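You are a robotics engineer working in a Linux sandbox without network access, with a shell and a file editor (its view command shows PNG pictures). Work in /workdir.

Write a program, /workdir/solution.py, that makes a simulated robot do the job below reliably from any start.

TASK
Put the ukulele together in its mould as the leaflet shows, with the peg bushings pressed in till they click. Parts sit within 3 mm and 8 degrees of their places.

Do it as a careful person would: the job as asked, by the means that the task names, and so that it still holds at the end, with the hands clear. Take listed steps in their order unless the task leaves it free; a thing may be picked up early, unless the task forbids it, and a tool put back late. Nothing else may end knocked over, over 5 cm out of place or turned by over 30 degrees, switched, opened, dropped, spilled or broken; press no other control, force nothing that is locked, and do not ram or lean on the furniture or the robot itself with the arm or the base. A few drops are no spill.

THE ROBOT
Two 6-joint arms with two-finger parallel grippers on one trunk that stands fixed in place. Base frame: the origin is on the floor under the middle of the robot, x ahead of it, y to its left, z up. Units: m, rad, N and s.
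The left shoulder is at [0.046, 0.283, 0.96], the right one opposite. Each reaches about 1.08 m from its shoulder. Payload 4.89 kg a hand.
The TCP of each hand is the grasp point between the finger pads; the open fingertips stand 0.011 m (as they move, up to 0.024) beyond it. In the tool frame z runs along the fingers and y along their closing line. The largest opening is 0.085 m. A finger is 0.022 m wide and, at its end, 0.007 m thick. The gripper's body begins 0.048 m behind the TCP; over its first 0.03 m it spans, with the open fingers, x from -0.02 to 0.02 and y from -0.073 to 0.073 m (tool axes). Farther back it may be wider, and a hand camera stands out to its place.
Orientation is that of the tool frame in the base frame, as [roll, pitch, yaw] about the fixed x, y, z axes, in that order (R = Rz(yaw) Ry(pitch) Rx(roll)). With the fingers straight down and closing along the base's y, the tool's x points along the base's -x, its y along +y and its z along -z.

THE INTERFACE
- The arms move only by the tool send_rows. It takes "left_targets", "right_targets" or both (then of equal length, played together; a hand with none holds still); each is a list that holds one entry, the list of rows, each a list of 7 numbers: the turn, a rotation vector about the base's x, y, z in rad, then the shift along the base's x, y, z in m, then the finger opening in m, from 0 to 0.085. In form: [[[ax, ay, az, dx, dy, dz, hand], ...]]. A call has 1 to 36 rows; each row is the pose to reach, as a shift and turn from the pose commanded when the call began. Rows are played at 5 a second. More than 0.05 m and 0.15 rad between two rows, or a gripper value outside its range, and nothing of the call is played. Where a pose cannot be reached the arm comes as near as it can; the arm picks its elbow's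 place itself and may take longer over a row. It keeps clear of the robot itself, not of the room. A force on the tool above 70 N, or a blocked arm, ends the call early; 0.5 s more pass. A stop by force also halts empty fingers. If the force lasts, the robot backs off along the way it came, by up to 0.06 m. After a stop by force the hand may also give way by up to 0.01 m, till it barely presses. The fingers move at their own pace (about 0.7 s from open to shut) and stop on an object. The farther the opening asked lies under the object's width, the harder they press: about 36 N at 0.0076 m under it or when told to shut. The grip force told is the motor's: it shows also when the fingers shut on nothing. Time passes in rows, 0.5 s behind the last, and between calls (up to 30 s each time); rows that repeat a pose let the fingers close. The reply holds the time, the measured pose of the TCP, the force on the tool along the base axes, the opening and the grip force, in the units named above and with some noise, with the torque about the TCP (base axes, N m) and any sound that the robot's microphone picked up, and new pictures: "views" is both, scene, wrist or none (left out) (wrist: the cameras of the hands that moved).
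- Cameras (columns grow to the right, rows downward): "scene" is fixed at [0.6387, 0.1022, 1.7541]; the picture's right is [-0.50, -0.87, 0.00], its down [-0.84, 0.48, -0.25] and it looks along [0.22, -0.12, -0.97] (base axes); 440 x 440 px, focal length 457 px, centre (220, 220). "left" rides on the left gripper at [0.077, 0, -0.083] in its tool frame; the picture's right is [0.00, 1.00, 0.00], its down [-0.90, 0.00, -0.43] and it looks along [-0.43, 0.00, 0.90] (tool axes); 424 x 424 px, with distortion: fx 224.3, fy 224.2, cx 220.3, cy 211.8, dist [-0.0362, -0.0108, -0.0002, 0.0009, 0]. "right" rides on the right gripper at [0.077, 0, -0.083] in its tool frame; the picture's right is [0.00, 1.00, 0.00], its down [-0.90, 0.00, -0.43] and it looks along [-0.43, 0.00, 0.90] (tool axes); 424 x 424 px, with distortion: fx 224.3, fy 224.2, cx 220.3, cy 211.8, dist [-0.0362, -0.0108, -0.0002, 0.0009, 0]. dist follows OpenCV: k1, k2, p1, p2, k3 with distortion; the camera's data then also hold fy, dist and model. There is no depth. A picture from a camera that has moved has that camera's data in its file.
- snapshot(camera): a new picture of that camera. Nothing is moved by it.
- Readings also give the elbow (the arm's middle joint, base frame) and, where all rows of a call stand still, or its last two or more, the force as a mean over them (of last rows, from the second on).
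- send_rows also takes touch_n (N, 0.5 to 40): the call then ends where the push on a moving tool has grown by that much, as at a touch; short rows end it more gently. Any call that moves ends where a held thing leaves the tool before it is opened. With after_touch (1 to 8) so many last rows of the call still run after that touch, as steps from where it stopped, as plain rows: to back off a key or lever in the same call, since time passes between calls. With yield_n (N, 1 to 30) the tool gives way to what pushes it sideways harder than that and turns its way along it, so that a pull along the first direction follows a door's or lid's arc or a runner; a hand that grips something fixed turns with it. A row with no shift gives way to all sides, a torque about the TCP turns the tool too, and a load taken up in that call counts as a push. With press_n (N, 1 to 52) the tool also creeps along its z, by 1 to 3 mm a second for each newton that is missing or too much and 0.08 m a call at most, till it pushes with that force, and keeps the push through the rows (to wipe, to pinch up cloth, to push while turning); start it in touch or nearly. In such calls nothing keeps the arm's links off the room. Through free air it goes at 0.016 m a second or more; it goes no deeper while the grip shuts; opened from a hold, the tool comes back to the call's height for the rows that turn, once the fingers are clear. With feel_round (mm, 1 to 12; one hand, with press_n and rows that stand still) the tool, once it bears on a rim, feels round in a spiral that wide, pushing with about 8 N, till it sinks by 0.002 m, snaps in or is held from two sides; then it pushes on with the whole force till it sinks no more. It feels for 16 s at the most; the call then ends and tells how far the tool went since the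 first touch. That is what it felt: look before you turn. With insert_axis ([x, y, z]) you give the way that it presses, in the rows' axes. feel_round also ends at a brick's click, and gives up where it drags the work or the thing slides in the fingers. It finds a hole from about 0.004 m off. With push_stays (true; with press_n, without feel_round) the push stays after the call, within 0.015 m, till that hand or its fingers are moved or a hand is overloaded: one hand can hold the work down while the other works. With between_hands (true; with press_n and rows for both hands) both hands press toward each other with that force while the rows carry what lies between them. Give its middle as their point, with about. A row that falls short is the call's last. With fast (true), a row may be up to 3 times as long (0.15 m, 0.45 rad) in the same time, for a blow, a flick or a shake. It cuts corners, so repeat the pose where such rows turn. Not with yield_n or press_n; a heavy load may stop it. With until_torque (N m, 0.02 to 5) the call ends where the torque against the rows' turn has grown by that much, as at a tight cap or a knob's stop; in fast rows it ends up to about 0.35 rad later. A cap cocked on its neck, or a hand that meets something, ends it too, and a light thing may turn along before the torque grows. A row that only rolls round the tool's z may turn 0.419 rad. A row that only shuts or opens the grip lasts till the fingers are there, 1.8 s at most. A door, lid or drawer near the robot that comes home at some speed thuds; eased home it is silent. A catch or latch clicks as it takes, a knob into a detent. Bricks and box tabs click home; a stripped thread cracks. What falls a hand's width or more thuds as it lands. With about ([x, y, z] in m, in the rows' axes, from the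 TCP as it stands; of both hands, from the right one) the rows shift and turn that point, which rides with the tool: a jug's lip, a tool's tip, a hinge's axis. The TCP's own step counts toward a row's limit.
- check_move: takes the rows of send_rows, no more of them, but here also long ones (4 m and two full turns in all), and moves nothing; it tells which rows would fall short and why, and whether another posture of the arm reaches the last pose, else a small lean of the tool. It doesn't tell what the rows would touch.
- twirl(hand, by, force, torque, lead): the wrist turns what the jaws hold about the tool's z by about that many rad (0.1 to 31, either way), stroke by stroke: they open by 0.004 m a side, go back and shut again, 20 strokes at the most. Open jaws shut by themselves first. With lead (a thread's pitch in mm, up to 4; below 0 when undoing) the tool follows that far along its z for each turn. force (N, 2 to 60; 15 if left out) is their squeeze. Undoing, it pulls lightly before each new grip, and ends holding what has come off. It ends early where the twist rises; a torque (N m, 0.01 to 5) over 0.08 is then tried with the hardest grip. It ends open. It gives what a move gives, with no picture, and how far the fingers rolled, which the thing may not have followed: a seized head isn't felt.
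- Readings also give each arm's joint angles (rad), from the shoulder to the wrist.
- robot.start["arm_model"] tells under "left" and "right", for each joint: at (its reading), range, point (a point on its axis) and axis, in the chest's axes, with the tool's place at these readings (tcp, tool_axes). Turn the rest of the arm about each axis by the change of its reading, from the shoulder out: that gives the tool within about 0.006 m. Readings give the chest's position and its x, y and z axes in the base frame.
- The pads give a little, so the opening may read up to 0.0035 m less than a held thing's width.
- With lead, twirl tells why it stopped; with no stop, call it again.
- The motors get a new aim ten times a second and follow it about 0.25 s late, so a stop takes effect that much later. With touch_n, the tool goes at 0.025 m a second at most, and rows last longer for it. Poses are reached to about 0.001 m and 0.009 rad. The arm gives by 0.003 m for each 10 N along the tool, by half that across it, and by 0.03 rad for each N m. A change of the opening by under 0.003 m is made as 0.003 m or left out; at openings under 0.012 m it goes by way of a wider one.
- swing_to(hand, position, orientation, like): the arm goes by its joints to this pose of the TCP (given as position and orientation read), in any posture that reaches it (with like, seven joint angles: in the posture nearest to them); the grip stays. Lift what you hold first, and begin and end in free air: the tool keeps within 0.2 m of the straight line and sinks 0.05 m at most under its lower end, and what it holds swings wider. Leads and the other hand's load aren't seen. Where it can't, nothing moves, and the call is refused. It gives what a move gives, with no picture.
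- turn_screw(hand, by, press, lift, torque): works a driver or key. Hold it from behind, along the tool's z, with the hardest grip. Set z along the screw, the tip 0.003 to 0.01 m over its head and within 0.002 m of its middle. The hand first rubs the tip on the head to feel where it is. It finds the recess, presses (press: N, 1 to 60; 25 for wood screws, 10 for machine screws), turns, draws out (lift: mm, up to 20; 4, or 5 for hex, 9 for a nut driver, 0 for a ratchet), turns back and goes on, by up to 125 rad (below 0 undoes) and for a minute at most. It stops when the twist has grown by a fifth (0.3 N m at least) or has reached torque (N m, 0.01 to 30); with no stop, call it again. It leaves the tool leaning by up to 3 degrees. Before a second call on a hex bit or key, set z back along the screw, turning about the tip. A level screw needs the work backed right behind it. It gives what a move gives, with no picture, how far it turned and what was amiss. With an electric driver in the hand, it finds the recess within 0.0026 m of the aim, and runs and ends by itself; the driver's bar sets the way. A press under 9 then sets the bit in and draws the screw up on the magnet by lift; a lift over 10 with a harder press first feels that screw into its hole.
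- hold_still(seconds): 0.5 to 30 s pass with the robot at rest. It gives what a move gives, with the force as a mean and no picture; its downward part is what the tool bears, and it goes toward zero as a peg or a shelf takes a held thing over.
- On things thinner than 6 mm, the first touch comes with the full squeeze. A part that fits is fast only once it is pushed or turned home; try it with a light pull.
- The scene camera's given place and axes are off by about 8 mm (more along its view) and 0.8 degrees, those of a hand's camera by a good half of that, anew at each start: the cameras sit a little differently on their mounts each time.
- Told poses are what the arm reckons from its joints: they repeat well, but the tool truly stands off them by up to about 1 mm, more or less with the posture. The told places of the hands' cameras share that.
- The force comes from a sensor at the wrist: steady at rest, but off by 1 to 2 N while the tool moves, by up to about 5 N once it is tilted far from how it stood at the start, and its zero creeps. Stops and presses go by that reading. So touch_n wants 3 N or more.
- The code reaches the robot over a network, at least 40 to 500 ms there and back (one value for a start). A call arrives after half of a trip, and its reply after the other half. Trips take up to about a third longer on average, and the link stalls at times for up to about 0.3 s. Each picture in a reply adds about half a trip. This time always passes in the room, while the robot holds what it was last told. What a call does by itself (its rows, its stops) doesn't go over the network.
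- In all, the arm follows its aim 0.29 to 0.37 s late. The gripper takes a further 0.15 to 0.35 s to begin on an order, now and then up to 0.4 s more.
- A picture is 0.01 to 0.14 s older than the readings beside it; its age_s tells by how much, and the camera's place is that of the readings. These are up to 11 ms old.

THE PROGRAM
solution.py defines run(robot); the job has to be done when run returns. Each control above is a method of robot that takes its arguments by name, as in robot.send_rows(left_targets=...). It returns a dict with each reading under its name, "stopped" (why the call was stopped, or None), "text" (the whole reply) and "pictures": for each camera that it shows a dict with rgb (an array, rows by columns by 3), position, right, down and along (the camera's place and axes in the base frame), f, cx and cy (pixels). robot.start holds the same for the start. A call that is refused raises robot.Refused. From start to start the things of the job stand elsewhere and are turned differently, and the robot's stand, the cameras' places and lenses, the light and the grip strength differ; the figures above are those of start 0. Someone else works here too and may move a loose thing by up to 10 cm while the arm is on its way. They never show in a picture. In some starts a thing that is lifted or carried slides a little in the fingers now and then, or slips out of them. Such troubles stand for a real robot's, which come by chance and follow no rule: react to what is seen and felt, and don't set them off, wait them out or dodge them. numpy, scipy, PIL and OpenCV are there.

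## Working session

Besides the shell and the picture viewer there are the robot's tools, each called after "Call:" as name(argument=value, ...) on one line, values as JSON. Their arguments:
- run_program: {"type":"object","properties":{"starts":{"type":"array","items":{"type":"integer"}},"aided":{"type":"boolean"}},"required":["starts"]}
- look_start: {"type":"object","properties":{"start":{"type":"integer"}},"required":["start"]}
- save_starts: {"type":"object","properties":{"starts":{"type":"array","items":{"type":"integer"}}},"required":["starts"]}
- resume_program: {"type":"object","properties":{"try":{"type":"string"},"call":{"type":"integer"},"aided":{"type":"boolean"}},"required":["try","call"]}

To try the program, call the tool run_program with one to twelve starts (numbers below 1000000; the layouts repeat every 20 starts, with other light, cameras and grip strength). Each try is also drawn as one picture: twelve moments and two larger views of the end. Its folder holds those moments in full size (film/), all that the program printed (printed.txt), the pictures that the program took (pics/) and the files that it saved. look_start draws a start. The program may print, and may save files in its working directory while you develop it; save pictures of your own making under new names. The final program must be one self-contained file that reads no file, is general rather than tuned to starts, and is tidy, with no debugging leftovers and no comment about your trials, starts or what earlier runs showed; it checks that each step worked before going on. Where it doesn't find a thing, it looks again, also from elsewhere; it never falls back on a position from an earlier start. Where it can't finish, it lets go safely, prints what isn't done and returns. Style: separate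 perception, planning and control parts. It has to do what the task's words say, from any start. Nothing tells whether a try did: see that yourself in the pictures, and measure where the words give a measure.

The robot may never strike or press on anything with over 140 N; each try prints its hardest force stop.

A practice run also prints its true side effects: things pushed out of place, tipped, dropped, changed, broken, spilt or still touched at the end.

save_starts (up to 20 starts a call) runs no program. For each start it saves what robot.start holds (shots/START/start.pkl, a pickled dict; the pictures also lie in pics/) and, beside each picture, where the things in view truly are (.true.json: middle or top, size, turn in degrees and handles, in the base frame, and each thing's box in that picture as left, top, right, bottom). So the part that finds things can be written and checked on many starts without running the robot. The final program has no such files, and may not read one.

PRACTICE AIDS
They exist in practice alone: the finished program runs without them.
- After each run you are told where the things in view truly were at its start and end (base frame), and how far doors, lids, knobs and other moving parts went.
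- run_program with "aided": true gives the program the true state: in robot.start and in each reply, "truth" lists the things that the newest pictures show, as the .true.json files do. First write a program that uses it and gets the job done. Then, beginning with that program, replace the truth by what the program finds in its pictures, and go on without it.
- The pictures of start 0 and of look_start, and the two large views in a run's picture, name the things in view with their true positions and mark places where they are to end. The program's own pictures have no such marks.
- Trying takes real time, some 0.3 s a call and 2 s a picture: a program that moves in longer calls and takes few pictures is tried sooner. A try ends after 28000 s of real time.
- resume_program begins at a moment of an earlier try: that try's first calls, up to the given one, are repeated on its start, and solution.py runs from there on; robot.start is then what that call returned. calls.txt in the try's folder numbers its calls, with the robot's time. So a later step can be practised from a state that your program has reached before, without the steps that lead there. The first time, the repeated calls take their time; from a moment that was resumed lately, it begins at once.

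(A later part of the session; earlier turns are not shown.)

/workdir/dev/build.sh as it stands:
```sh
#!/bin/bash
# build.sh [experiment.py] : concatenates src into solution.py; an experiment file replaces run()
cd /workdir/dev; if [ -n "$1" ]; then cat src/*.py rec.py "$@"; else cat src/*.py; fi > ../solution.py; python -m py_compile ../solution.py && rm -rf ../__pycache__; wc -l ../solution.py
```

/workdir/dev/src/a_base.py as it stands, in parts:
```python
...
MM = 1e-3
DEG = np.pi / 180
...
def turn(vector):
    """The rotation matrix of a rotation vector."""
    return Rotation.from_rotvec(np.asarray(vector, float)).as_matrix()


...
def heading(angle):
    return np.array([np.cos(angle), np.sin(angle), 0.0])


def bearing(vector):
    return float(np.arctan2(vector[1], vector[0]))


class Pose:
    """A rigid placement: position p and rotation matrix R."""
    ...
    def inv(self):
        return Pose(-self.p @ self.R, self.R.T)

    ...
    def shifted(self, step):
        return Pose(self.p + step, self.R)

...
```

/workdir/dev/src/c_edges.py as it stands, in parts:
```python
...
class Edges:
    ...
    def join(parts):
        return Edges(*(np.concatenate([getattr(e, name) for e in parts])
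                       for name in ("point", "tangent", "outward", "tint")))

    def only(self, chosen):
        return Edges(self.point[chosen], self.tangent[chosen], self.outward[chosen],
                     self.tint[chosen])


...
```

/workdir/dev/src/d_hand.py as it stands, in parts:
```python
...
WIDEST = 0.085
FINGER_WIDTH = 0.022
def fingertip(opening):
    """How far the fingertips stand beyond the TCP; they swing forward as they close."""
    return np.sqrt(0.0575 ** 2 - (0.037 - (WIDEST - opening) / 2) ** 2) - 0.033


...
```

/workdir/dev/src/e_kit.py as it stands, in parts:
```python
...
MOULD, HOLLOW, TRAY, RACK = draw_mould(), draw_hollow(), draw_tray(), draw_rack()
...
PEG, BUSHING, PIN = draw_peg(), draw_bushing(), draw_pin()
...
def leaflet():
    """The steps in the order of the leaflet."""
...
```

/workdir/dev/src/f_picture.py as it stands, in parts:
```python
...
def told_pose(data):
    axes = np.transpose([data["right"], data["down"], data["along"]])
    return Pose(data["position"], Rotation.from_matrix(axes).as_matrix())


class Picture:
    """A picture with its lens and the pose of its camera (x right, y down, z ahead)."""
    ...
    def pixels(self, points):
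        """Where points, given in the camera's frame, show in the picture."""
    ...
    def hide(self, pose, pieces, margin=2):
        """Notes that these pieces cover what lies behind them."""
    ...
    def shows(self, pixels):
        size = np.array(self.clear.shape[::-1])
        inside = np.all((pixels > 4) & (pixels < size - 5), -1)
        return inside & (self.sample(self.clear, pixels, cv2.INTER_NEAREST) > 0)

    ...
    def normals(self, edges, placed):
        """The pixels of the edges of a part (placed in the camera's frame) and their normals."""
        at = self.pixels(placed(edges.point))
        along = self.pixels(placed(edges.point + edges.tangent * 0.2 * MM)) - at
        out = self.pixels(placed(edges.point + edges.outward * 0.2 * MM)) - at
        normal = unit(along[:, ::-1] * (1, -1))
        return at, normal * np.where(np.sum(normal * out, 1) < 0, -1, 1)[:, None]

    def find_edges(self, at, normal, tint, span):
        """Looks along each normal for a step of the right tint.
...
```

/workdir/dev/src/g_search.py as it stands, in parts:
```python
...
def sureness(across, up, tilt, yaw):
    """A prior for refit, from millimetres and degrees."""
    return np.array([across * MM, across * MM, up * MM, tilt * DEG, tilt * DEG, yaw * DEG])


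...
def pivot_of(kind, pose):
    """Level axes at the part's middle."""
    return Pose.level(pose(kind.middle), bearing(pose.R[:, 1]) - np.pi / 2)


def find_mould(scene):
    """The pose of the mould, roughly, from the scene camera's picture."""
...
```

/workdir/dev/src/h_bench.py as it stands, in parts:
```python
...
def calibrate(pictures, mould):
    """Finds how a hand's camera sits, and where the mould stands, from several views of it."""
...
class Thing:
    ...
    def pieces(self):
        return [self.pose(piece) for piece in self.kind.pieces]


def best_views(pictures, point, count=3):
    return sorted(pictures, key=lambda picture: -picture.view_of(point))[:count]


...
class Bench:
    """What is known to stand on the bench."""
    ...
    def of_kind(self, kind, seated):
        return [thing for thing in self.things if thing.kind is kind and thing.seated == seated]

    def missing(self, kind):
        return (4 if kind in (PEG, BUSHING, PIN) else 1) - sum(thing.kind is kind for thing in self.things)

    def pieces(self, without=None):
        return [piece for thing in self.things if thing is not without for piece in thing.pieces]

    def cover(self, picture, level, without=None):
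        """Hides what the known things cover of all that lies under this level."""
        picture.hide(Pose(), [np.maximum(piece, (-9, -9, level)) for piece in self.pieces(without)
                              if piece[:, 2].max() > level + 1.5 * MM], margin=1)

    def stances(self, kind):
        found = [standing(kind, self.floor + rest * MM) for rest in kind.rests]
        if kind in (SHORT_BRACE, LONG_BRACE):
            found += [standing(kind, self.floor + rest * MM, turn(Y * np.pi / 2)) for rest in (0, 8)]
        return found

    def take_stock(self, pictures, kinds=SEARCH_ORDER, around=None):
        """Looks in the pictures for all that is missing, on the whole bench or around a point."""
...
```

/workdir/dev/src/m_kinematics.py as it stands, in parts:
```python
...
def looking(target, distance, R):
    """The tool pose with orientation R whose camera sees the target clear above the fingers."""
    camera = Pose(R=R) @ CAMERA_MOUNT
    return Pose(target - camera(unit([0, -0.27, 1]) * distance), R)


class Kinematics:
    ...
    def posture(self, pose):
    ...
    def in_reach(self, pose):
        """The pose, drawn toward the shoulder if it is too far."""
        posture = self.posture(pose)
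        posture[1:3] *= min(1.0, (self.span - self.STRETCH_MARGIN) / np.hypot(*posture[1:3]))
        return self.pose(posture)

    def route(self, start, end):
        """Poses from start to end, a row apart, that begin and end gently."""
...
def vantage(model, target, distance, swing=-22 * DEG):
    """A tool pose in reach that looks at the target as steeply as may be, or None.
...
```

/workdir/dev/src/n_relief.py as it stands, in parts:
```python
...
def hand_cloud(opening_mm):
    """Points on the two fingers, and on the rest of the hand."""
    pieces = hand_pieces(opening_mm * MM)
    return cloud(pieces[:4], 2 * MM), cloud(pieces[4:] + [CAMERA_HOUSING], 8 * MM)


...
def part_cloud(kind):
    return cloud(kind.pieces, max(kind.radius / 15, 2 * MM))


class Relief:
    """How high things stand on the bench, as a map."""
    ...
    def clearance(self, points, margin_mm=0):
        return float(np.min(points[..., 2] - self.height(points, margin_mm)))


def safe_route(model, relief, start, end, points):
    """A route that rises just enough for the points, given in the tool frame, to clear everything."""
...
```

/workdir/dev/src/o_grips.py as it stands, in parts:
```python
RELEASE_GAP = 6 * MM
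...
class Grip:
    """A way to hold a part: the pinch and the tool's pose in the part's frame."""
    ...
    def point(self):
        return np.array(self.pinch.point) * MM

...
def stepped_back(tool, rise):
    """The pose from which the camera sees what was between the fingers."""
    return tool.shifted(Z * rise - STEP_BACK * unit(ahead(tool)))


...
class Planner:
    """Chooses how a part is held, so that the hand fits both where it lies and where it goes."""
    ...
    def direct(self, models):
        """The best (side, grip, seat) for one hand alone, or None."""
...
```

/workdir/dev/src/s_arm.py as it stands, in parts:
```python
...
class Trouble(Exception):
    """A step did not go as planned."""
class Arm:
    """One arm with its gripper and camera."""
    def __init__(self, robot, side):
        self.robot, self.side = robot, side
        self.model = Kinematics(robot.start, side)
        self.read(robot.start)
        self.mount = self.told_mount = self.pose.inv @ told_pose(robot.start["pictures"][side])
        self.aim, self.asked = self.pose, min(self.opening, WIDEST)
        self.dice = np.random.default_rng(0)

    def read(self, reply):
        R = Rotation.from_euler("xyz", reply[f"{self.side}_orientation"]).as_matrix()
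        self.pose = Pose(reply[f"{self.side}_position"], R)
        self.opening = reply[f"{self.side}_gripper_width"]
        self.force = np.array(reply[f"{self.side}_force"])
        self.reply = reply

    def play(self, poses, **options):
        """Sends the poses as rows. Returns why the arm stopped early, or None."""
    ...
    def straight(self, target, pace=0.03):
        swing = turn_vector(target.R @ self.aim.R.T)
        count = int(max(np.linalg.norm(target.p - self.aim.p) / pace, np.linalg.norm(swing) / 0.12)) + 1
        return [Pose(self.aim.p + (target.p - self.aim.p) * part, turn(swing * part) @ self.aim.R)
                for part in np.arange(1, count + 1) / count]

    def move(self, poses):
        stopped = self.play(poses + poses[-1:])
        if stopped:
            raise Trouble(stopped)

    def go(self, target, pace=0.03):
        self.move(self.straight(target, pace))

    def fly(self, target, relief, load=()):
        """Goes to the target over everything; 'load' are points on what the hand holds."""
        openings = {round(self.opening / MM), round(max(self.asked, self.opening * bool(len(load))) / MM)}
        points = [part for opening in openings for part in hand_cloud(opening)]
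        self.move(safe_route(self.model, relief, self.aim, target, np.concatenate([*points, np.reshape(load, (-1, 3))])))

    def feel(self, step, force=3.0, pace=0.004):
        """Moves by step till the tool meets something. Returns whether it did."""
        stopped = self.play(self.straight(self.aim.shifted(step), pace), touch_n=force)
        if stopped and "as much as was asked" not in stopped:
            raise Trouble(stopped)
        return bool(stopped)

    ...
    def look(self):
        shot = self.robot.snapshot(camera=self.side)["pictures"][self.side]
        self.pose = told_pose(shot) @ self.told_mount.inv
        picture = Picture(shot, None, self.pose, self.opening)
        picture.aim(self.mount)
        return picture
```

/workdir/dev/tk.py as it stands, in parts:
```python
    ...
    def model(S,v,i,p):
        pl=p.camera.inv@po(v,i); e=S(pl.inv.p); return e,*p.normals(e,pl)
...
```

```bash
cd /workdir/dev; cat >> src/h_bench.py <<'E'


def relocate(thing, pictures, bench):
    """The pose of a loose thing that should still lie where it was; None if it doesn't."""
    kind = thing.kind
    for picture in pictures:
        bench.cover(picture, thing.pose(kind.corners)[:, 2].max(), without=thing)
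    slant = kind.slant * DEG if len(pictures) > 1 else min(kind.slant, 0.4) * DEG
    yaw = 0 if kind.radius < 0.03 and kind.pinches[0].closing is None else 2 * DEG
    prior = [2 * MM, 2 * MM, 0.4 * MM + 0.02 * slant, slant, min(slant, 0.3 * DEG), yaw]
    pose, fit = refit(kind.shape.above(kind.pocket), thing.pose, pivot_of(kind, thing.pose), pictures, prior,
                      (6, 4, 2.5, 1.5, 1.5))
    return pose if fit.match > 0.5 and fit.seen > 10 else None


def measure_held(picture, kind, expected, point):
    """The pose of a part that should be in the fingers; None if it doesn't show there."""
    pivot = Pose.level(expected(point), bearing(picture.tool.R[:, 1]) - np.pi / 2)
    sway = 2 * DEG if kind is PIN else 0.5 * DEG
    prior = [1.5 * MM, 0.5 * MM, 0.4 * MM, sway, max(sway, 0.8 * DEG), 0.5 * DEG]
    pose, fit = refit(kind.shape.on_any_ground, expected, pivot, [picture], prior, (4, 3, 2, 1.5, 1.5))
    return pose if fit.match > 0.5 and fit.seen > 5 else None


def measure_host(picture, shape, pose, point):
    """Where a seated part is, as this picture has it, most surely near the point."""
    prior = sureness(1.2, 0.6, 0.15, 0.3)
    found, fit = refit(shape, pose, Pose(point, pose.R), [picture], prior, (4, 3, 2, 1.5, 1.5))
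    return found if fit.match > 0.4 and fit.seen > 10 else pose


def measure_seated(picture, step, seat):
    """The pose of a part that should be in its seat; None if it doesn't show there."""
    kind = step.kind
    yaw = 2 if kind.pinches[0].closing is not None else 0
    pose, fit = refit(kind.shape.above(step.sunk).on_any_ground, seat, pivot_of(kind, seat), [picture],
                      sureness(1.5, 0.5, 0.3, yaw), (4, 3, 2, 1.5, 1.5))
    return pose if fit.match > 0.45 and fit.seen > 5 else None
E
python - <<'E'
s=open('src/s_arm.py').read()
a=s.index('    def fly('); b=s.index('    def feel(')
s=s[:a]+'''    def bulk(self, load=()):
        """Points on the hand, as wide as it is and as it will be, and on what it holds."""
        openings = {round(self.opening / MM), round(max(self.asked, self.opening * bool(len(load))) / MM)}
        return np.concatenate([*(part for opening in openings for part in hand_cloud(opening)),
                               np.reshape(load, (-1, 3))])

    def fly(self, target, relief, load=(), lift=0.0):
        """Goes to the target over everything, after a slow lift; 'load' is what the hand holds."""
        start = self.aim.shifted(Z * lift)
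        self.move(self.straight(start, 0.007) * (lift > 0) + safe_route(self.model, relief, start, target, self.bulk(load)))

    def settle(self, target, keys, play, along=None):
        """Brings the keys, points in the tool frame, within play of their places, seen from above.

        The motors stop anywhere within half a millimetre of their aim, so the arm steps aside
        and back till it stops well. With 'along', only the miss in that direction counts.
        """
        counted = np.diag([1.0, 1, 0]) if along is None else np.outer(along, along)
        for attempt in range(16):
            misses = (self.pose(keys) - target(keys)) @ counted
            allowed = play * (1 + attempt / 16)
            if np.linalg.norm(misses, axis=1).max() < allowed:
                return
            if np.linalg.norm(misses - misses.mean(0), axis=1).max() > 0.55 * allowed:
                spin = -np.sign(self.model.posture(target)[5]) * self.dice.uniform(0.015, 0.03)
                self.move([Pose(target.p, turn(Z * spin) @ target.R), target][:2], rest=0)
            else:
                aim = Pose(target(keys).mean(0) - self.pose.R @ keys.mean(0), self.aim.R)
                aside = heading(self.dice.uniform(0, 2 * np.pi)) if along is None else along * self.dice.choice((-1, 1))
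                self.move([aim.shifted(aside * self.dice.uniform(1.5, 2.5) * MM), aim], rest=0)

'''+s[b:]
s=s.replace('''    def move(self, poses):
        stopped = self.play(poses + poses[-1:])''','''    def move(self, poses, rest=1):
        stopped = self.play(poses + poses[-1:] * rest)''').replace(", target][:2], rest=0)",", target], rest=0)")
s=s.replace('''        self.robot, self.side = robot, side
''','''        self.robot, self.side = robot, side
        self.offset = np.zeros(3)
''').replace('''Pose(reply[f"{self.side}_position"], R)''','''Pose(reply[f"{self.side}_position"] + self.offset, R)''').replace("self.pose = told_pose(shot) @ self.told_mount.inv","self.pose = told_pose(shot).shifted(self.offset) @ self.told_mount.inv")
s=s.replace('''    def read(self, reply):''','''    def correct(self, offset):
        """Adds the offset to all readings, so that both arms agree on where things are."""
        self.offset = self.offset + offset
        self.pose, self.aim = self.pose.shifted(offset), self.aim.shifted(offset)

    def read(self, reply):''')
open('src/s_arm.py','w').write(s)
E
cat >> src/n_relief.py <<'E'


def clear_of(relief, pose, points, margin):
    """The pose, raised if need be so that the points are the margin above everything."""
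    return pose.shifted(Z * max(0.0, margin - relief.clearance(pose(points), 4)))
E
cat > src/t_job.py <<'E'


class Lost(Trouble):
    """A part is not where it should be."""


@dataclass
class Hold:
    """A part in a hand."""
    arm: Arm
    thing: Thing
    grip: Grip

    @property
    def pose(self):
        return self.arm.pose @ self.grip.tool.inv

    @property
    def load(self):
        return self.grip.tool.inv(part_cloud(self.thing.kind))


SURVEY = {"left": [(-280, -190), (-270, 10), (-125, 60), (30, 0), (-70, -200)],
          "right": [(190, -190), (175, 10), (55, -10), (50, -215)]}


class Job:
    """The assembly, step by step."""

    def __init__(self, robot):
        self.robot = robot
        self.arms = {side: Arm(robot, side) for side in ("left", "right")}
        self.bench = self.working = self.hold = None

    # ---- getting about

    def airspace(self):
        """What a hand has to clear in passing; things that are not of the kit count as 6 cm high."""
        return Relief(self.bench.floor + 0.06, self.bench.pieces(without=self.hold and self.hold.thing))

    def park(self, arm):
        spot_below = np.r_[arm.model.base[:2] + (0.55, 0), self.bench.floor + 0.04]
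        arm.fly(vantage(arm.model, spot_below, 0.3), self.airspace())

    def use(self, side):
        """Clears the bench for this arm."""
        if self.working not in (None, side):
            self.park(self.arms[self.working])
        self.working = side
        return self.arms[side]

    def view(self, side, point, distance):
        arm = self.use(side)
        arm.fly(vantage(arm.model, point, distance), self.airspace())
        return arm.look()

    def survey(self):
        """Finds the mould, calibrates both hand cameras on it, and finds the parts."""
        scene = self.robot.start["pictures"]["scene"]
        self.bench = Bench(find_mould(Picture(scene, told_pose(scene)))[0])
        pictures = []
        for side, arm in self.arms.items():
            views = [self.view(side, self.bench.mould(np.array([u, v, 25]) * MM), 0.23) for u, v in SURVEY[side]]
            arm.mount, mould, _ = calibrate(views, self.bench.mould)
            if not pictures:
                self.bench = Bench(mould)
            arm.correct(self.bench.mould.p - mould.p)
            for picture in views:
                picture.tool = picture.tool.shifted(arm.offset)
                picture.aim(arm.mount)
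            pictures += views
        self.bench.take_stock(pictures)

    # ---- taking a part

    def look_closely(self, arm, thing, tool):
        """Measures a loose thing once more, from behind the pose that is to take it."""
        relief, pictures = Relief(self.bench.floor, self.bench.pieces()), []
        near = clear_of(relief, stepped_back(tool, 0.015), arm.bulk(), 0.01)
        if thing.kind.radius > 0.05:
            arm.fly(arm.model.in_reach(looking(thing.middle, 0.09 + thing.kind.radius, tool.R)), self.airspace())
            pictures.append(arm.look())
        arm.fly(near, self.airspace())
        pose = relocate(thing, pictures + [arm.look()], self.bench)
        if pose is None:
            raise Lost(f"the {thing.kind.name} has moved")
        thing.pose = pose

    def take(self, arm, thing, grip):
        """Takes a loose thing from above."""
        arm.asked = min(grip.width + grip.pinch.gap * MM, WIDEST)
        self.look_closely(arm, thing, thing.pose @ grip.tool)
        tool = thing.pose @ grip.tool
        over = Pose(np.r_[tool.p[:2], arm.aim.p[2]], tool.R)
        low = clear_of(Relief(self.bench.floor, self.bench.pieces()), tool, arm.bulk(), 5 * MM)
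        arm.move(arm.straight(over, 0.015) + [over, low])
        if arm.feel(tool.p - arm.aim.p, force=4):
            if arm.pose.p[2] > tool.p[2] + 1.5 * MM:
                raise Lost(f"the fingers met something at the {thing.kind.name}")
            arm.go(arm.aim.shifted(Z * 0.7 * MM))
        elif thing.kind.pocket:
            arm.settle(tool, grip.tool.inv(grip.point)[None], 0.25 * MM, along=tool.R[:, 1])
        arm.fingers(0)
        if not grip.width - min(3.5 * MM, grip.width / 2) < arm.opening < grip.width + 2.5 * MM:
            raise Lost(f"the fingers missed the {thing.kind.name}")
        self.hold = Hold(arm, thing, Grip(grip.pinch, pinched(grip, thing.pose.inv @ arm.pose)))

    # ---- putting it in

    def sight(self, step, host, seat):
        """Measures the held part and its host in one picture. Returns the seat."""
        arm, thing, grip = self.hold.arm, self.hold.thing, self.hold.grip
        picture = arm.look()
        pose = measure_held(picture, thing.kind, self.hold.pose, grip.point)
        if pose is None:
            raise Lost(f"the {thing.kind.name} is not in the fingers")
        self.hold.grip = Grip(grip.pinch, pose.inv @ arm.pose)
        picture.hide(pose, thing.kind.pieces)
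        return self.find_seat(picture, step, host, seat, thing)

    def find_seat(self, picture, step, host, seat, thing):
        level = seat.p[2] + step.sunk * MM
        others = [other for other in self.bench.things if other not in (host, thing)]
        cover(picture, others, level)
        shape = step.landmarks or (host.kind.shape if host.kind is MOULD else host.kind.shape.on_any_ground)
        return measure_host(picture, shape, host.pose, seat.p) @ host.pose.inv @ seat

    def insert(self, step, host, seat):
        """Carries the held part over its seat and lowers it in. Returns the seat."""
        arm, thing = self.hold.arm, self.hold.thing
        relief = Relief(self.bench.floor, self.bench.pieces(without=thing))
        hover = (step.entry + 2.5) * MM
        view = clear_of(relief, stepped_back(seat @ self.hold.grip.tool, hover), arm.bulk(self.hold.load), 5 * MM)
        arm.fly(view, self.airspace(), self.hold.load, lift=0.014)
        seat = self.sight(step, host, seat)
        keys = np.c_[np.array(step.keys) * MM, np.zeros(len(step.keys))]
        for attempt in range(5):
            aside = heading(attempt * 2.4) * 0.4 * MM * (attempt > 0)
            over = (seat @ self.hold.grip.tool).shifted(Z * hover + aside)
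            level = Pose(np.r_[over.p[:2], max(arm.aim.p[2], over.p[2])], over.R)
            arm.move(arm.straight(level, 0.015) + [over])
            arm.settle(over, self.hold.grip.tool.inv(keys), step.play * MM)
            arm.feel(-Z * (hover + 1.5 * MM), force=4, pace=0.002)
            gap = (self.hold.pose.p - seat.p)[2]
            if gap < (step.early + 1.5) * MM:
                return seat
            arm.go(arm.aim.shifted(Z * (hover - gap)), 0.008)
        raise Trouble(f"the {thing.kind.name} does not go in")

    def release(self):
        arm = self.hold.arm
        arm.fingers(max(arm.opening + RELEASE_GAP, 0.012))
        self.hold = None

    def press(self, arm, step, seat):
        """Pushes the part home with the lowest edge of the fingertips."""
        press, R = step.press, arm.aim.R
        edge = np.array([-np.sign(R[2, 0]) * (FINGER_WIDTH / 2 - MM), 0, fingertip(press.opening * MM)])
        home = Pose(seat(Z * press.height * MM) - R @ edge, R)
        over = home.shifted(Z * (step.early + 4) * MM)
        arm.go(Pose(np.r_[arm.aim.p[:2], over.p[2] + 2 * MM], R))
        arm.asked = press.opening * MM
        arm.move([over.shifted(Z * 2 * MM)] * 4 + [over])
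        arm.feel(home.p - over.p - Z * (3 + 0.3 * press.force) * MM, force=press.force, pace=0.002)
        arm.go(over)

    def inspect(self, arm, step, host, seat, thing):
        """Looks whether the part sits in its seat."""
        relief = Relief(self.bench.floor, self.bench.pieces())
        above = clear_of(relief, arm.aim, arm.bulk(), 0.012)
        if step.kind.radius > 0.05:
            view = arm.model.in_reach(looking(thing.middle, 0.08 + step.kind.radius, above.R))
        else:
            view = stepped_back(above, 0)
        view = clear_of(relief, view, arm.bulk(), 0.012)
        arm.move(arm.straight(above, 0.015) + [above] + arm.model.route(above, view))
        picture = arm.look()
        cover(picture, [other for other in self.bench.things if other is not thing], seat(step.kind.corners)[:, 2].max())
        pose = measure_seated(picture, step, seat)
        picture.hide(seat, step.kind.pieces)
        seat = self.find_seat(picture, step, host, seat, thing)
        if pose is None or np.linalg.norm(pose(step.kind.corners) - seat(step.kind.corners), axis=1).max() > 2.5 * MM:
            raise Lost(f"the {step.kind.name} is not in its place")
        thing.pose = pose

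    def do(self, step):
        host, thing = self.bench.of_kind(step.host, True)[0], self.bench.of_kind(step.kind, False)[0]
        plan = Planner(self.bench, thing, step, host.pose).direct({side: arm.model for side, arm in self.arms.items()})
        side, grip, seat = plan
        arm = self.use(side)
        self.take(arm, thing, grip)
        seat = self.insert(step, host, seat)
        self.release()
        thing.pose, thing.seated = seat, True
        if step.press:
            self.press(arm, step, seat)
        self.inspect(arm, step, host, seat, thing)
E
cat >> src/o_grips.py <<'E'


def pinched(grip, tool):
    """The tool's pose in the part's frame once the closing pads have centred and squared the part."""
    R = tool.R
    if grip.pinch.closing is not None:
        R = turn(np.cross(R[:, 1], grip.tool.R[:, 1])) @ R
    lever = tool.inv(grip.point) * (1, 0, 1)
    return Pose(grip.point - R @ lever, R)
E
python - <<'E'
s=open('src/h_bench.py').read()
a=s.index('    def cover('); b=s.index('    def stances(')
s=s[:a]+s[b:]
s=s.replace('''def best_views(''','''def cover(picture, things, level):
    """Hides what the things cover of all that lies under this level."""
    picture.hide(Pose(), [np.maximum(piece, (-9, -9, level)) for thing in things for piece in thing.pieces
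                          if piece[:, 2].max() > level + 1.5 * MM], margin=1)


def best_views(''')
s=s.replace("bench.cover(picture, thing.pose(kind.corners)[:, 2].max(), without=thing)","cover(picture, [other for other in bench.things if other is not thing], thing.pose(kind.corners)[:, 2].max())")
open('src/h_bench.py','w').write(s)
E
cat > rec.py <<'E'


# ---- dev: recorder, state, overlays
import pickle, time, traceback, os, sys
from PIL import Image, ImageDraw
np.set_printoptions(suppress=True, linewidth=200, precision=2)
class Recorder:
    def __init__(self, robot, base=0):
        self.robot, self.start, self.Refused, self.log, self.base, self.t = robot, robot.start, robot.Refused, [], base, 0
    def __getattr__(self, name):
        def call(**kw):
            reply = getattr(self.robot, name)(**kw)
            self.log.append((name, kw, reply)); self.t = reply.get('t', self.t)
            extra = [l for l in reply['text'].split('\n') if not l.startswith(('t:', 'left', 'right', 'chest')) and l.strip()]
            extra = [l for l in extra if 'as much as was asked' not in l and 'picture' not in l.lower()]
            if extra and name != 'snapshot': say('   !', ' '.join(extra)[:300])
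            return reply
        return call
    @property
    def n(self): return self.base + len(self.log)
    def save(self):
        pickle.dump((self.start, self.log), open('log.pkl', 'wb'))
OUT = []
def say(*a):
    line = ' '.join(str(x) for x in a); OUT.append(line); open('trace.txt', 'a').write(line + '\n')
KINDS = {k.name: k for k in Bench.SEARCH_ORDER + [MOULD]}
def pack(o):
    if isinstance(o, Kind): return ('#kind', o.name)
    if isinstance(o, Recorder): return ('#robot',)
    if type(o).__name__ in ('Pose', 'Arm', 'Kinematics', 'Bench', 'Thing', 'Job'):
        return ('#obj', type(o).__name__, {k: pack(v) for k, v in o.__dict__.items() if k not in ('reply', 'hold')})
    if isinstance(o, dict): return {k: pack(v) for k, v in o.items()}
    if isinstance(o, list): return [pack(v) for v in o]
    return o
def unpack(o, robot):
    if isinstance(o, tuple) and o and isinstance(o[0], str) and o[0].startswith('#'):
        if o[0] == '#kind': return KINDS[o[1]]
        if o[0] == '#robot': return robot
        x = object.__new__(globals()[o[1]]); x.hold = None
        x.__dict__.update({k: unpack(v, robot) for k, v in o[2].items()}); return x
    if isinstance(o, dict): return {k: unpack(v, robot) for k, v in o.items()}
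    if isinstance(o, list): return [unpack(v, robot) for v in o]
    return o
FITS = []
def overlay_image(pic, shape, pose, size=330):
    placed = pic.camera.inv @ pose; e = shape(placed.inv.p); al = pic.pixels(placed(e.point))
    al = al[np.all((al > 0) & (al < 424), 1)]
    e = e.only(pic.shows(pic.pixels(placed(e.point)))); at = np.zeros((0, 2)); ok = []
    if len(e.point):
        at, n = pic.normals(e, placed); off, w = pic.find_edges(at, n, e.tint, 1.5); ok = (abs(off) < .8) & (w > .2)
    if not len(al): al = np.array([[0, 0], [423, 423.]])
    c, r = (al.min(0) + al.max(0)) / 2, max(np.ptp(al, axis=0).max() / 2 + 8, 26); s = size / (2 * r)
    M = np.array([[s, 0, size / 2 - s * c[0]], [0, s, size / 2 - s * c[1]]])
    o = cv2.warpAffine(pic.rgb, M, (size, size), flags=cv2.INTER_CUBIC)
    im = Image.fromarray((255 * (np.clip(o, 0, 255) / 255) ** .7).astype(np.uint8)); d = ImageDraw.Draw(im)
    for p, k in zip(at @ M[:, :2].T + M[:, 2], ok): d.ellipse([p[0] - 1, p[1] - 1, p[0] + 1, p[1] + 1], fill=(0, 255, 255) if k else (255, 0, 255))
    return im
_refit = refit
def refit(shape, pose, pivot, pictures, prior, spans=(4, 2.5, 1.5, 1.5), start=None):
    out, fit = _refit(shape, pose, pivot, pictures, prior, spans, start)
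    who = sys._getframe(1).f_code.co_name
    if who.startswith(('measure', 'relocate')):
        say('  ', who, fit.values * 1e3, 'sd', fit.spread * 1e3, 'm%.2f n%d' % (fit.match, fit.seen))
        for pic in pictures:
            im = overlay_image(pic, shape, out); ImageDraw.Draw(im).text((2, 2), '%s %.2f' % (who, fit.match), fill='yellow'); FITS.append(im)
    return out, fit
def flush(name):
    if FITS:
        M = Image.new('RGB', (330 * min(len(FITS), 5), 330 * ((len(FITS) + 4) // 5)))
        for k, im in enumerate(FITS): M.paste(im, (330 * (k % 5), 330 * (k // 5)))
        M.save(name + '.png'); FITS.clear()
_feel, _settle, _fingers = Arm.feel, Arm.settle, Arm.fingers
def feel(self, step, force=3.0, pace=0.004):
    p = self.pose; r = _feel(self, step, force, pace)
    say('   feel', force, 'asked %.1f' % (step[2] * 1e3), 'went', (self.pose.p - p.p) * 1e3, r, 'F', self.force, 'w', self.opening); return r
def settle(self, target, keys, play, along=None):
    n = self.robot.n; _settle(self, target, keys, play, along)
    say('   settle', self.robot.n - n, ((self.pose(keys) - target(keys)) * 1e3).ravel())
def fingers(self, opening):
    _fingers(self, opening); say('   fingers', round(opening * 1e3, 1), self.opening * 1e3, 'F', self.force)
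Arm.feel, Arm.settle, Arm.fingers = feel, settle, fingers
def begin(robot, state=None):
    robot = Recorder(robot)
    if state:
        n, o = pickle.load(open(state, 'rb')); robot.base = n
        return robot, unpack(o, robot)
    job = Job(robot); job.survey()
    say('missing', [k.name for k in Bench.SEARCH_ORDER if job.bench.missing(k)])
    return robot, job
def checkpoint(robot, job, k):
    pickle.dump((robot.n, pack(job)), open('state%02d.pkl' % k, 'wb'))
E
cat > x3.py <<'E'
STATE = None; FIRST = 2; LAST = 20
def run(robot):
    try:
        robot, job = begin(robot, STATE)
        for k, step in list(enumerate(leaflet()))[FIRST:LAST]:
            checkpoint(robot, job, k); say('STEP', k, step.kind.name, 'call', robot.n, 't', robot.t)
            try:
                job.do(step)
            except Trouble as e:
                say('TROUBLE', e); print('TROUBLE', k, e)
                arm = job.arms[job.working]
                if job.hold is None and not isinstance(e, Lost) or 'place' not in str(e): break
            finally:
                flush('fit%02d' % k)
    except Exception:
        traceback.print_exc()
    robot.save()
E
./build.sh x3.py
```

```text
1707 ../solution.py
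```

Call:
run_program(starts=[22,37])

```text
start 22: the program ran to its end; ended at 175 s after 94 calls; force stops 0; side effects: uke tuner3 is still touched; picture: runs/012_start22/film.png
truly, at the start (base frame, m): short brace middle [1.008, 0.144, 0.746], turned -3.0 degrees; long brace middle [1.072, 0.089, 0.754], turned 8.0 degrees; soundboard middle [0.752, 0.24, 0.756], turned -94.0 degrees; ukulele neck middle [0.885, 0.194, 0.768], turned -90.0 degrees; fretboard middle [0.703, -0.128, 0.754], turned -87.0 degrees; bridge middle [0.702, 0.05, 0.744], turned -17.0 degrees; tuning peg middle [0.813, 0.055, 0.769], turned -90.0 degrees; bridge pin middle [0.777, 0.06, 0.759], turned -90.0 degrees; tuning peg middle [0.813, 0.013, 0.769], turned -90.0 degrees; tuning peg middle [0.813, -0.029, 0.769], turned -90.0 degrees; tuning peg middle [0.813, -0.071, 0.769], turned -90.0 degrees; string nut middle [0.777, -0.115, 0.756], turned 0.0 degrees; saddle middle [0.777, -0.2, 0.756], turned 0.0 degrees; peg bushing middle [0.806, -0.11, 0.759], turned -84.0 degrees; peg bushing middle [0.806, -0.157, 0.759], turned -111.0 degrees; peg bushing middle [0.817, -0.201, 0.759], turned -93.0 degrees
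truly, at the end (base frame, m): short brace middle [1.008, 0.144, 0.746], turned -3.0 degrees; long brace middle [1.072, 0.089, 0.754], turned 8.0 degrees; soundboard middle [0.96, -0.124, 0.808], turned -90.0 degrees; ukulele neck middle [0.885, 0.194, 0.768], turned -90.0 degrees; fretboard middle [0.703, -0.128, 0.754], turned -87.0 degrees; bridge middle [0.702, 0.05, 0.744], turned -17.0 degrees; tuning peg middle [0.975, 0.257, 0.791], turned -90.0 degrees; tuning peg middle [0.924, 0.263, 0.807], turned -90.0 degrees; string nut middle [0.777, -0.115, 0.756], turned 0.0 degrees; saddle middle [0.777, -0.2, 0.756], turned 0.0 degrees; peg bushing middle [0.806, -0.11, 0.759], turned -84.0 degrees; peg bushing middle [0.806, -0.157, 0.759], turned -111.0 degrees; peg bushing middle [0.817, -0.201, 0.759], turned -93.0 degrees; peg bushing middle [0.804, -0.231, 0.759], turned -97.0 degrees; tortoiseshell scratchplate middle [0.898, 0.512, 0.753], turned -90.0 degrees; orange plug middle [0.715, -0.398, 0.746], turned 90.0 degrees
TROUBLE 4 the tuning peg is not in the fingers

start 37: the program ran to its end; ended at 67 s after 28 calls; force stops 0; side effects: none; picture: runs/012_start37/film.png
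truly, at the start (base frame, m): short brace middle [1.001, 0.086, 0.746], turned 0.0 degrees; long brace middle [1.061, 0.094, 0.754], turned -5.0 degrees; soundboard middle [0.757, 0.241, 0.756], turned -90.0 degrees; ukulele neck middle [0.885, 0.194, 0.768], turned -90.0 degrees; fretboard middle [0.701, -0.131, 0.754], turned -90.0 degrees; bridge middle [0.692, 0.047, 0.744], turned -16.0 degrees; tuning peg middle [0.813, 0.055, 0.769], turned -90.0 degrees; bridge pin middle [0.777, 0.06, 0.759], turned -90.0 degrees; tuning peg middle [0.813, 0.013, 0.769], turned -90.0 degrees; bridge pin middle [0.777, 0.026, 0.759], turned -90.0 degrees; tuning peg middle [0.813, -0.029, 0.769], turned -90.0 degrees; bridge pin middle [0.777, -0.008, 0.759], turned -90.0 degrees; tuning peg middle [0.813, -0.071, 0.769], turned -90.0 degrees; bridge pin middle [0.777, -0.042, 0.759], turned -90.0 degrees; string nut middle [0.777, -0.115, 0.756], turned 0.0 degrees; saddle middle [0.777, -0.2, 0.756], turned 0.0 degrees
truly, at the end (base frame, m): short brace middle [1.001, 0.086, 0.746], turned 0.0 degrees; long brace middle [1.061, 0.094, 0.754], turned -5.0 degrees; soundboard middle [0.922, -0.045, 0.815], turned -96.0 degrees; ukulele neck middle [0.885, 0.194, 0.768], turned -90.0 degrees; fretboard middle [0.701, -0.131, 0.754], turned -90.0 degrees; bridge middle [0.692, 0.047, 0.744], turned -16.0 degrees; tuning peg middle [0.813, 0.013, 0.769], turned -90.0 degrees; tuning peg middle [0.813, -0.029, 0.769], turned -90.0 degrees; tuning peg middle [0.813, -0.071, 0.769], turned -90.0 degrees; string nut middle [0.777, -0.115, 0.756], turned 0.0 degrees; saddle middle [0.777, -0.2, 0.756], turned 0.0 degrees; peg bushing middle [0.813, -0.104, 0.759], turned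 -119.0 degrees; peg bushing middle [0.822, -0.158, 0.759], turned -87.0 degrees; peg bushing middle [0.809, -0.201, 0.759], turned -99.0 degrees; peg bushing middle [0.813, -0.231, 0.759], turned -90.0 degrees; leaflet middle [1.194, 0.151, 0.873], turned -88.0 degrees
TROUBLE 2 stopped in row 19 (left hand): the held thing left the tool; the commanded pose is now the measured one
```

```bash
cd /workdir; wc -l dev/src/*.py; ls runs | tail -20
```

```text
   87 dev/src/a_base.py
  169 dev/src/c_edges.py
   46 dev/src/d_hand.py
  241 dev/src/e_kit.py
  158 dev/src/f_picture.py
  124 dev/src/g_search.py
  158 dev/src/h_bench.py
   98 dev/src/m_kinematics.py
   70 dev/src/n_relief.py
  138 dev/src/o_grips.py
  113 dev/src/s_arm.py
  197 dev/src/t_job.py
 1599 total
002_start12
003_start0
004_start0
005_start0
006_start1
007_start1
008_start0
008_start21
008_start42
009_start21
010_start21
011_start22
011_start27
011_start31
011_start34
011_start37
011_start39
012_start22
012_start37
```

```bash
cd /workdir; cat runs/012_start22/trace.txt; echo ------; cat runs/012_start37/trace.txt; ls runs/012_start22 runs/012_start37
```

```text
missing []
STEP 2 soundboard call 19 t 31.8
   relocate [-0.05  0.25 -0.11 -0.98 -3.04 -0.84] sd [0.04 0.04 0.05 1.15 0.72 0.59] m0.99 n371
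   feel 4 asked -6.2 went [ 0.   0.  -6.7] False F [ 0.7 -1.   1. ] w 0.0804
   fingers 0.0 66.8 F [ 1.  -0.7  0.9]
   measure_held [ 0.2   0.33  0.07  2.75 -2.46 -4.3 ] sd [0.08 0.09 0.24 4.32 4.04 1.  ] m0.84 n77
   measure_host [ 0.12 -0.03 -0.14 -0.22  0.12  0.35] sd [0.13 0.17 0.39 2.52 1.95 1.3 ] m1.00 n60
   settle 4 [-0.13  0.1   0.96 -0.04  0.1   0.1 ]
   feel 4 asked -13.7 went [ -0.5   0.3 -12.4] True F [ 0.3 -0.5  0.8] w 0.0668
   fingers 72.8 73.2 F [ 1.2 -0.6  0.2]
   measure_seated [-0.56  0.55  0.05 -0.74 -0.98  4.61] sd [0.09 0.09 0.09 1.91 1.41 1.29] m0.97 n215
   measure_host [0. 0. 0. 0. 0. 0.] sd [1.2  1.2  0.6  2.62 2.62 5.24] m0.00 n0
STEP 3 tuning peg call 38 t 79.8
   relocate [-0.19  0.26  0.14  0.01  0.04  0.  ] sd [0.11 0.1  0.42 1.71 1.72 0.  ] m0.76 n58
   feel 4 asked -14.9 went [ -0.1   0.  -14.6] False F [ 1.3 -0.3  0.4] w 0.0223
   settle 0 [-0.44  0.34  0.45]
   fingers 0.0 12.4 F [ 1.  -0.7  0.3]
   measure_held [-0.16 -0.3   0.02  4.98  3.33 -0.01] sd [0.18 0.22 0.39 7.25 6.41 8.73] m0.55 n31
   measure_host [-0.29  0.2   0.17 -0.22 -0.34 -0.78] sd [0.09 0.07 0.26 2.54 2.54 2.08] m1.00 n100
   settle 16 [-0.54  0.43  0.75 -0.52  0.43  0.76]
   feel 4 asked -16.5 went [ 0.3 -0.5 -4.3] True F [ 1.2 -1.4 -0.3] w 0.0124
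   settle 0 [ 0.05 -0.24 -0.25  0.08 -0.24 -0.24]
   feel 4 asked -16.5 went [-0.1 -0.1 -3. ] True F [ 1.  -1.2 -0.3] w 0.0124
   settle 7 [-0.28  0.13 -0.35 -0.25  0.13 -0.34]
   feel 4 asked -16.5 went [  0.2   0.  -13.3] True F [ 1.  -1.   1.5] w 0.0124
   fingers 18.4 18.4 F [ 0.9 -0.8  0.8]
   measure_seated [-0.18  0.17  0.22 -0.35  0.62  0.  ] sd [0.09 0.08 0.47 4.43 4.52 0.  ] m0.86 n58
   measure_host [-0.02  0.12 -0.08 -0.04  0.01  0.51] sd [0.1  0.1  0.27 2.56 2.56 2.65] m1.00 n78
STEP 4 tuning peg call 79 t 136.4
   relocate [-0.03 -0.11  0.16 -0.05  0.05  0.  ] sd [0.1  0.08 0.41 1.68 1.7  0.  ] m0.88 n58
   feel 4 asked -14.9 went [  0.    0.3 -15.1] False F [ 0.7 -0.5  1.1] w 0.0223
   settle 6 [-0.04  0.25 -0.32]
   fingers 0.0 12.4 F [ 0.6 -1.1  1.3]
   measure_held [ 0.66 -0.07  0.05  2.75 -3.18  0.  ] sd [0.21 0.22 0.39 7.14 6.76 8.73] m0.48 n31
TROUBLE the tuning peg is not in the fingers
------
missing []
STEP 2 soundboard call 19 t 31.8
   relocate [ 0.24  0.17 -0.03  0.21 -1.44 -0.36] sd [0.04 0.04 0.05 1.08 0.7  0.55] m1.00 n374
   feel 4 asked -6.1 went [ 0.   0.  -5.9] False F [-0.5 -0.3 -1.6] w 0.0804
   fingers 0.0 66.4 F [-0.8 -0.5  0.8]
   ! stopped in row 19 (left hand): the held thing left the tool; the commanded pose is now the measured one
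TROUBLE stopped in row 19 (left hand): the held thing left the tool; the commanded pose is now the measured one
runs/012_start22:
calls.txt
film
film.png
fit02.png
fit03.png
fit04.png
log.pkl
pics
printed.txt
solution.py
state02.pkl
state03.pkl
state04.pkl
trace.txt

runs/012_start37:
calls.txt
film
film.png
fit02.png
log.pkl
pics
printed.txt
solution.py
state02.pkl
trace.txt
```

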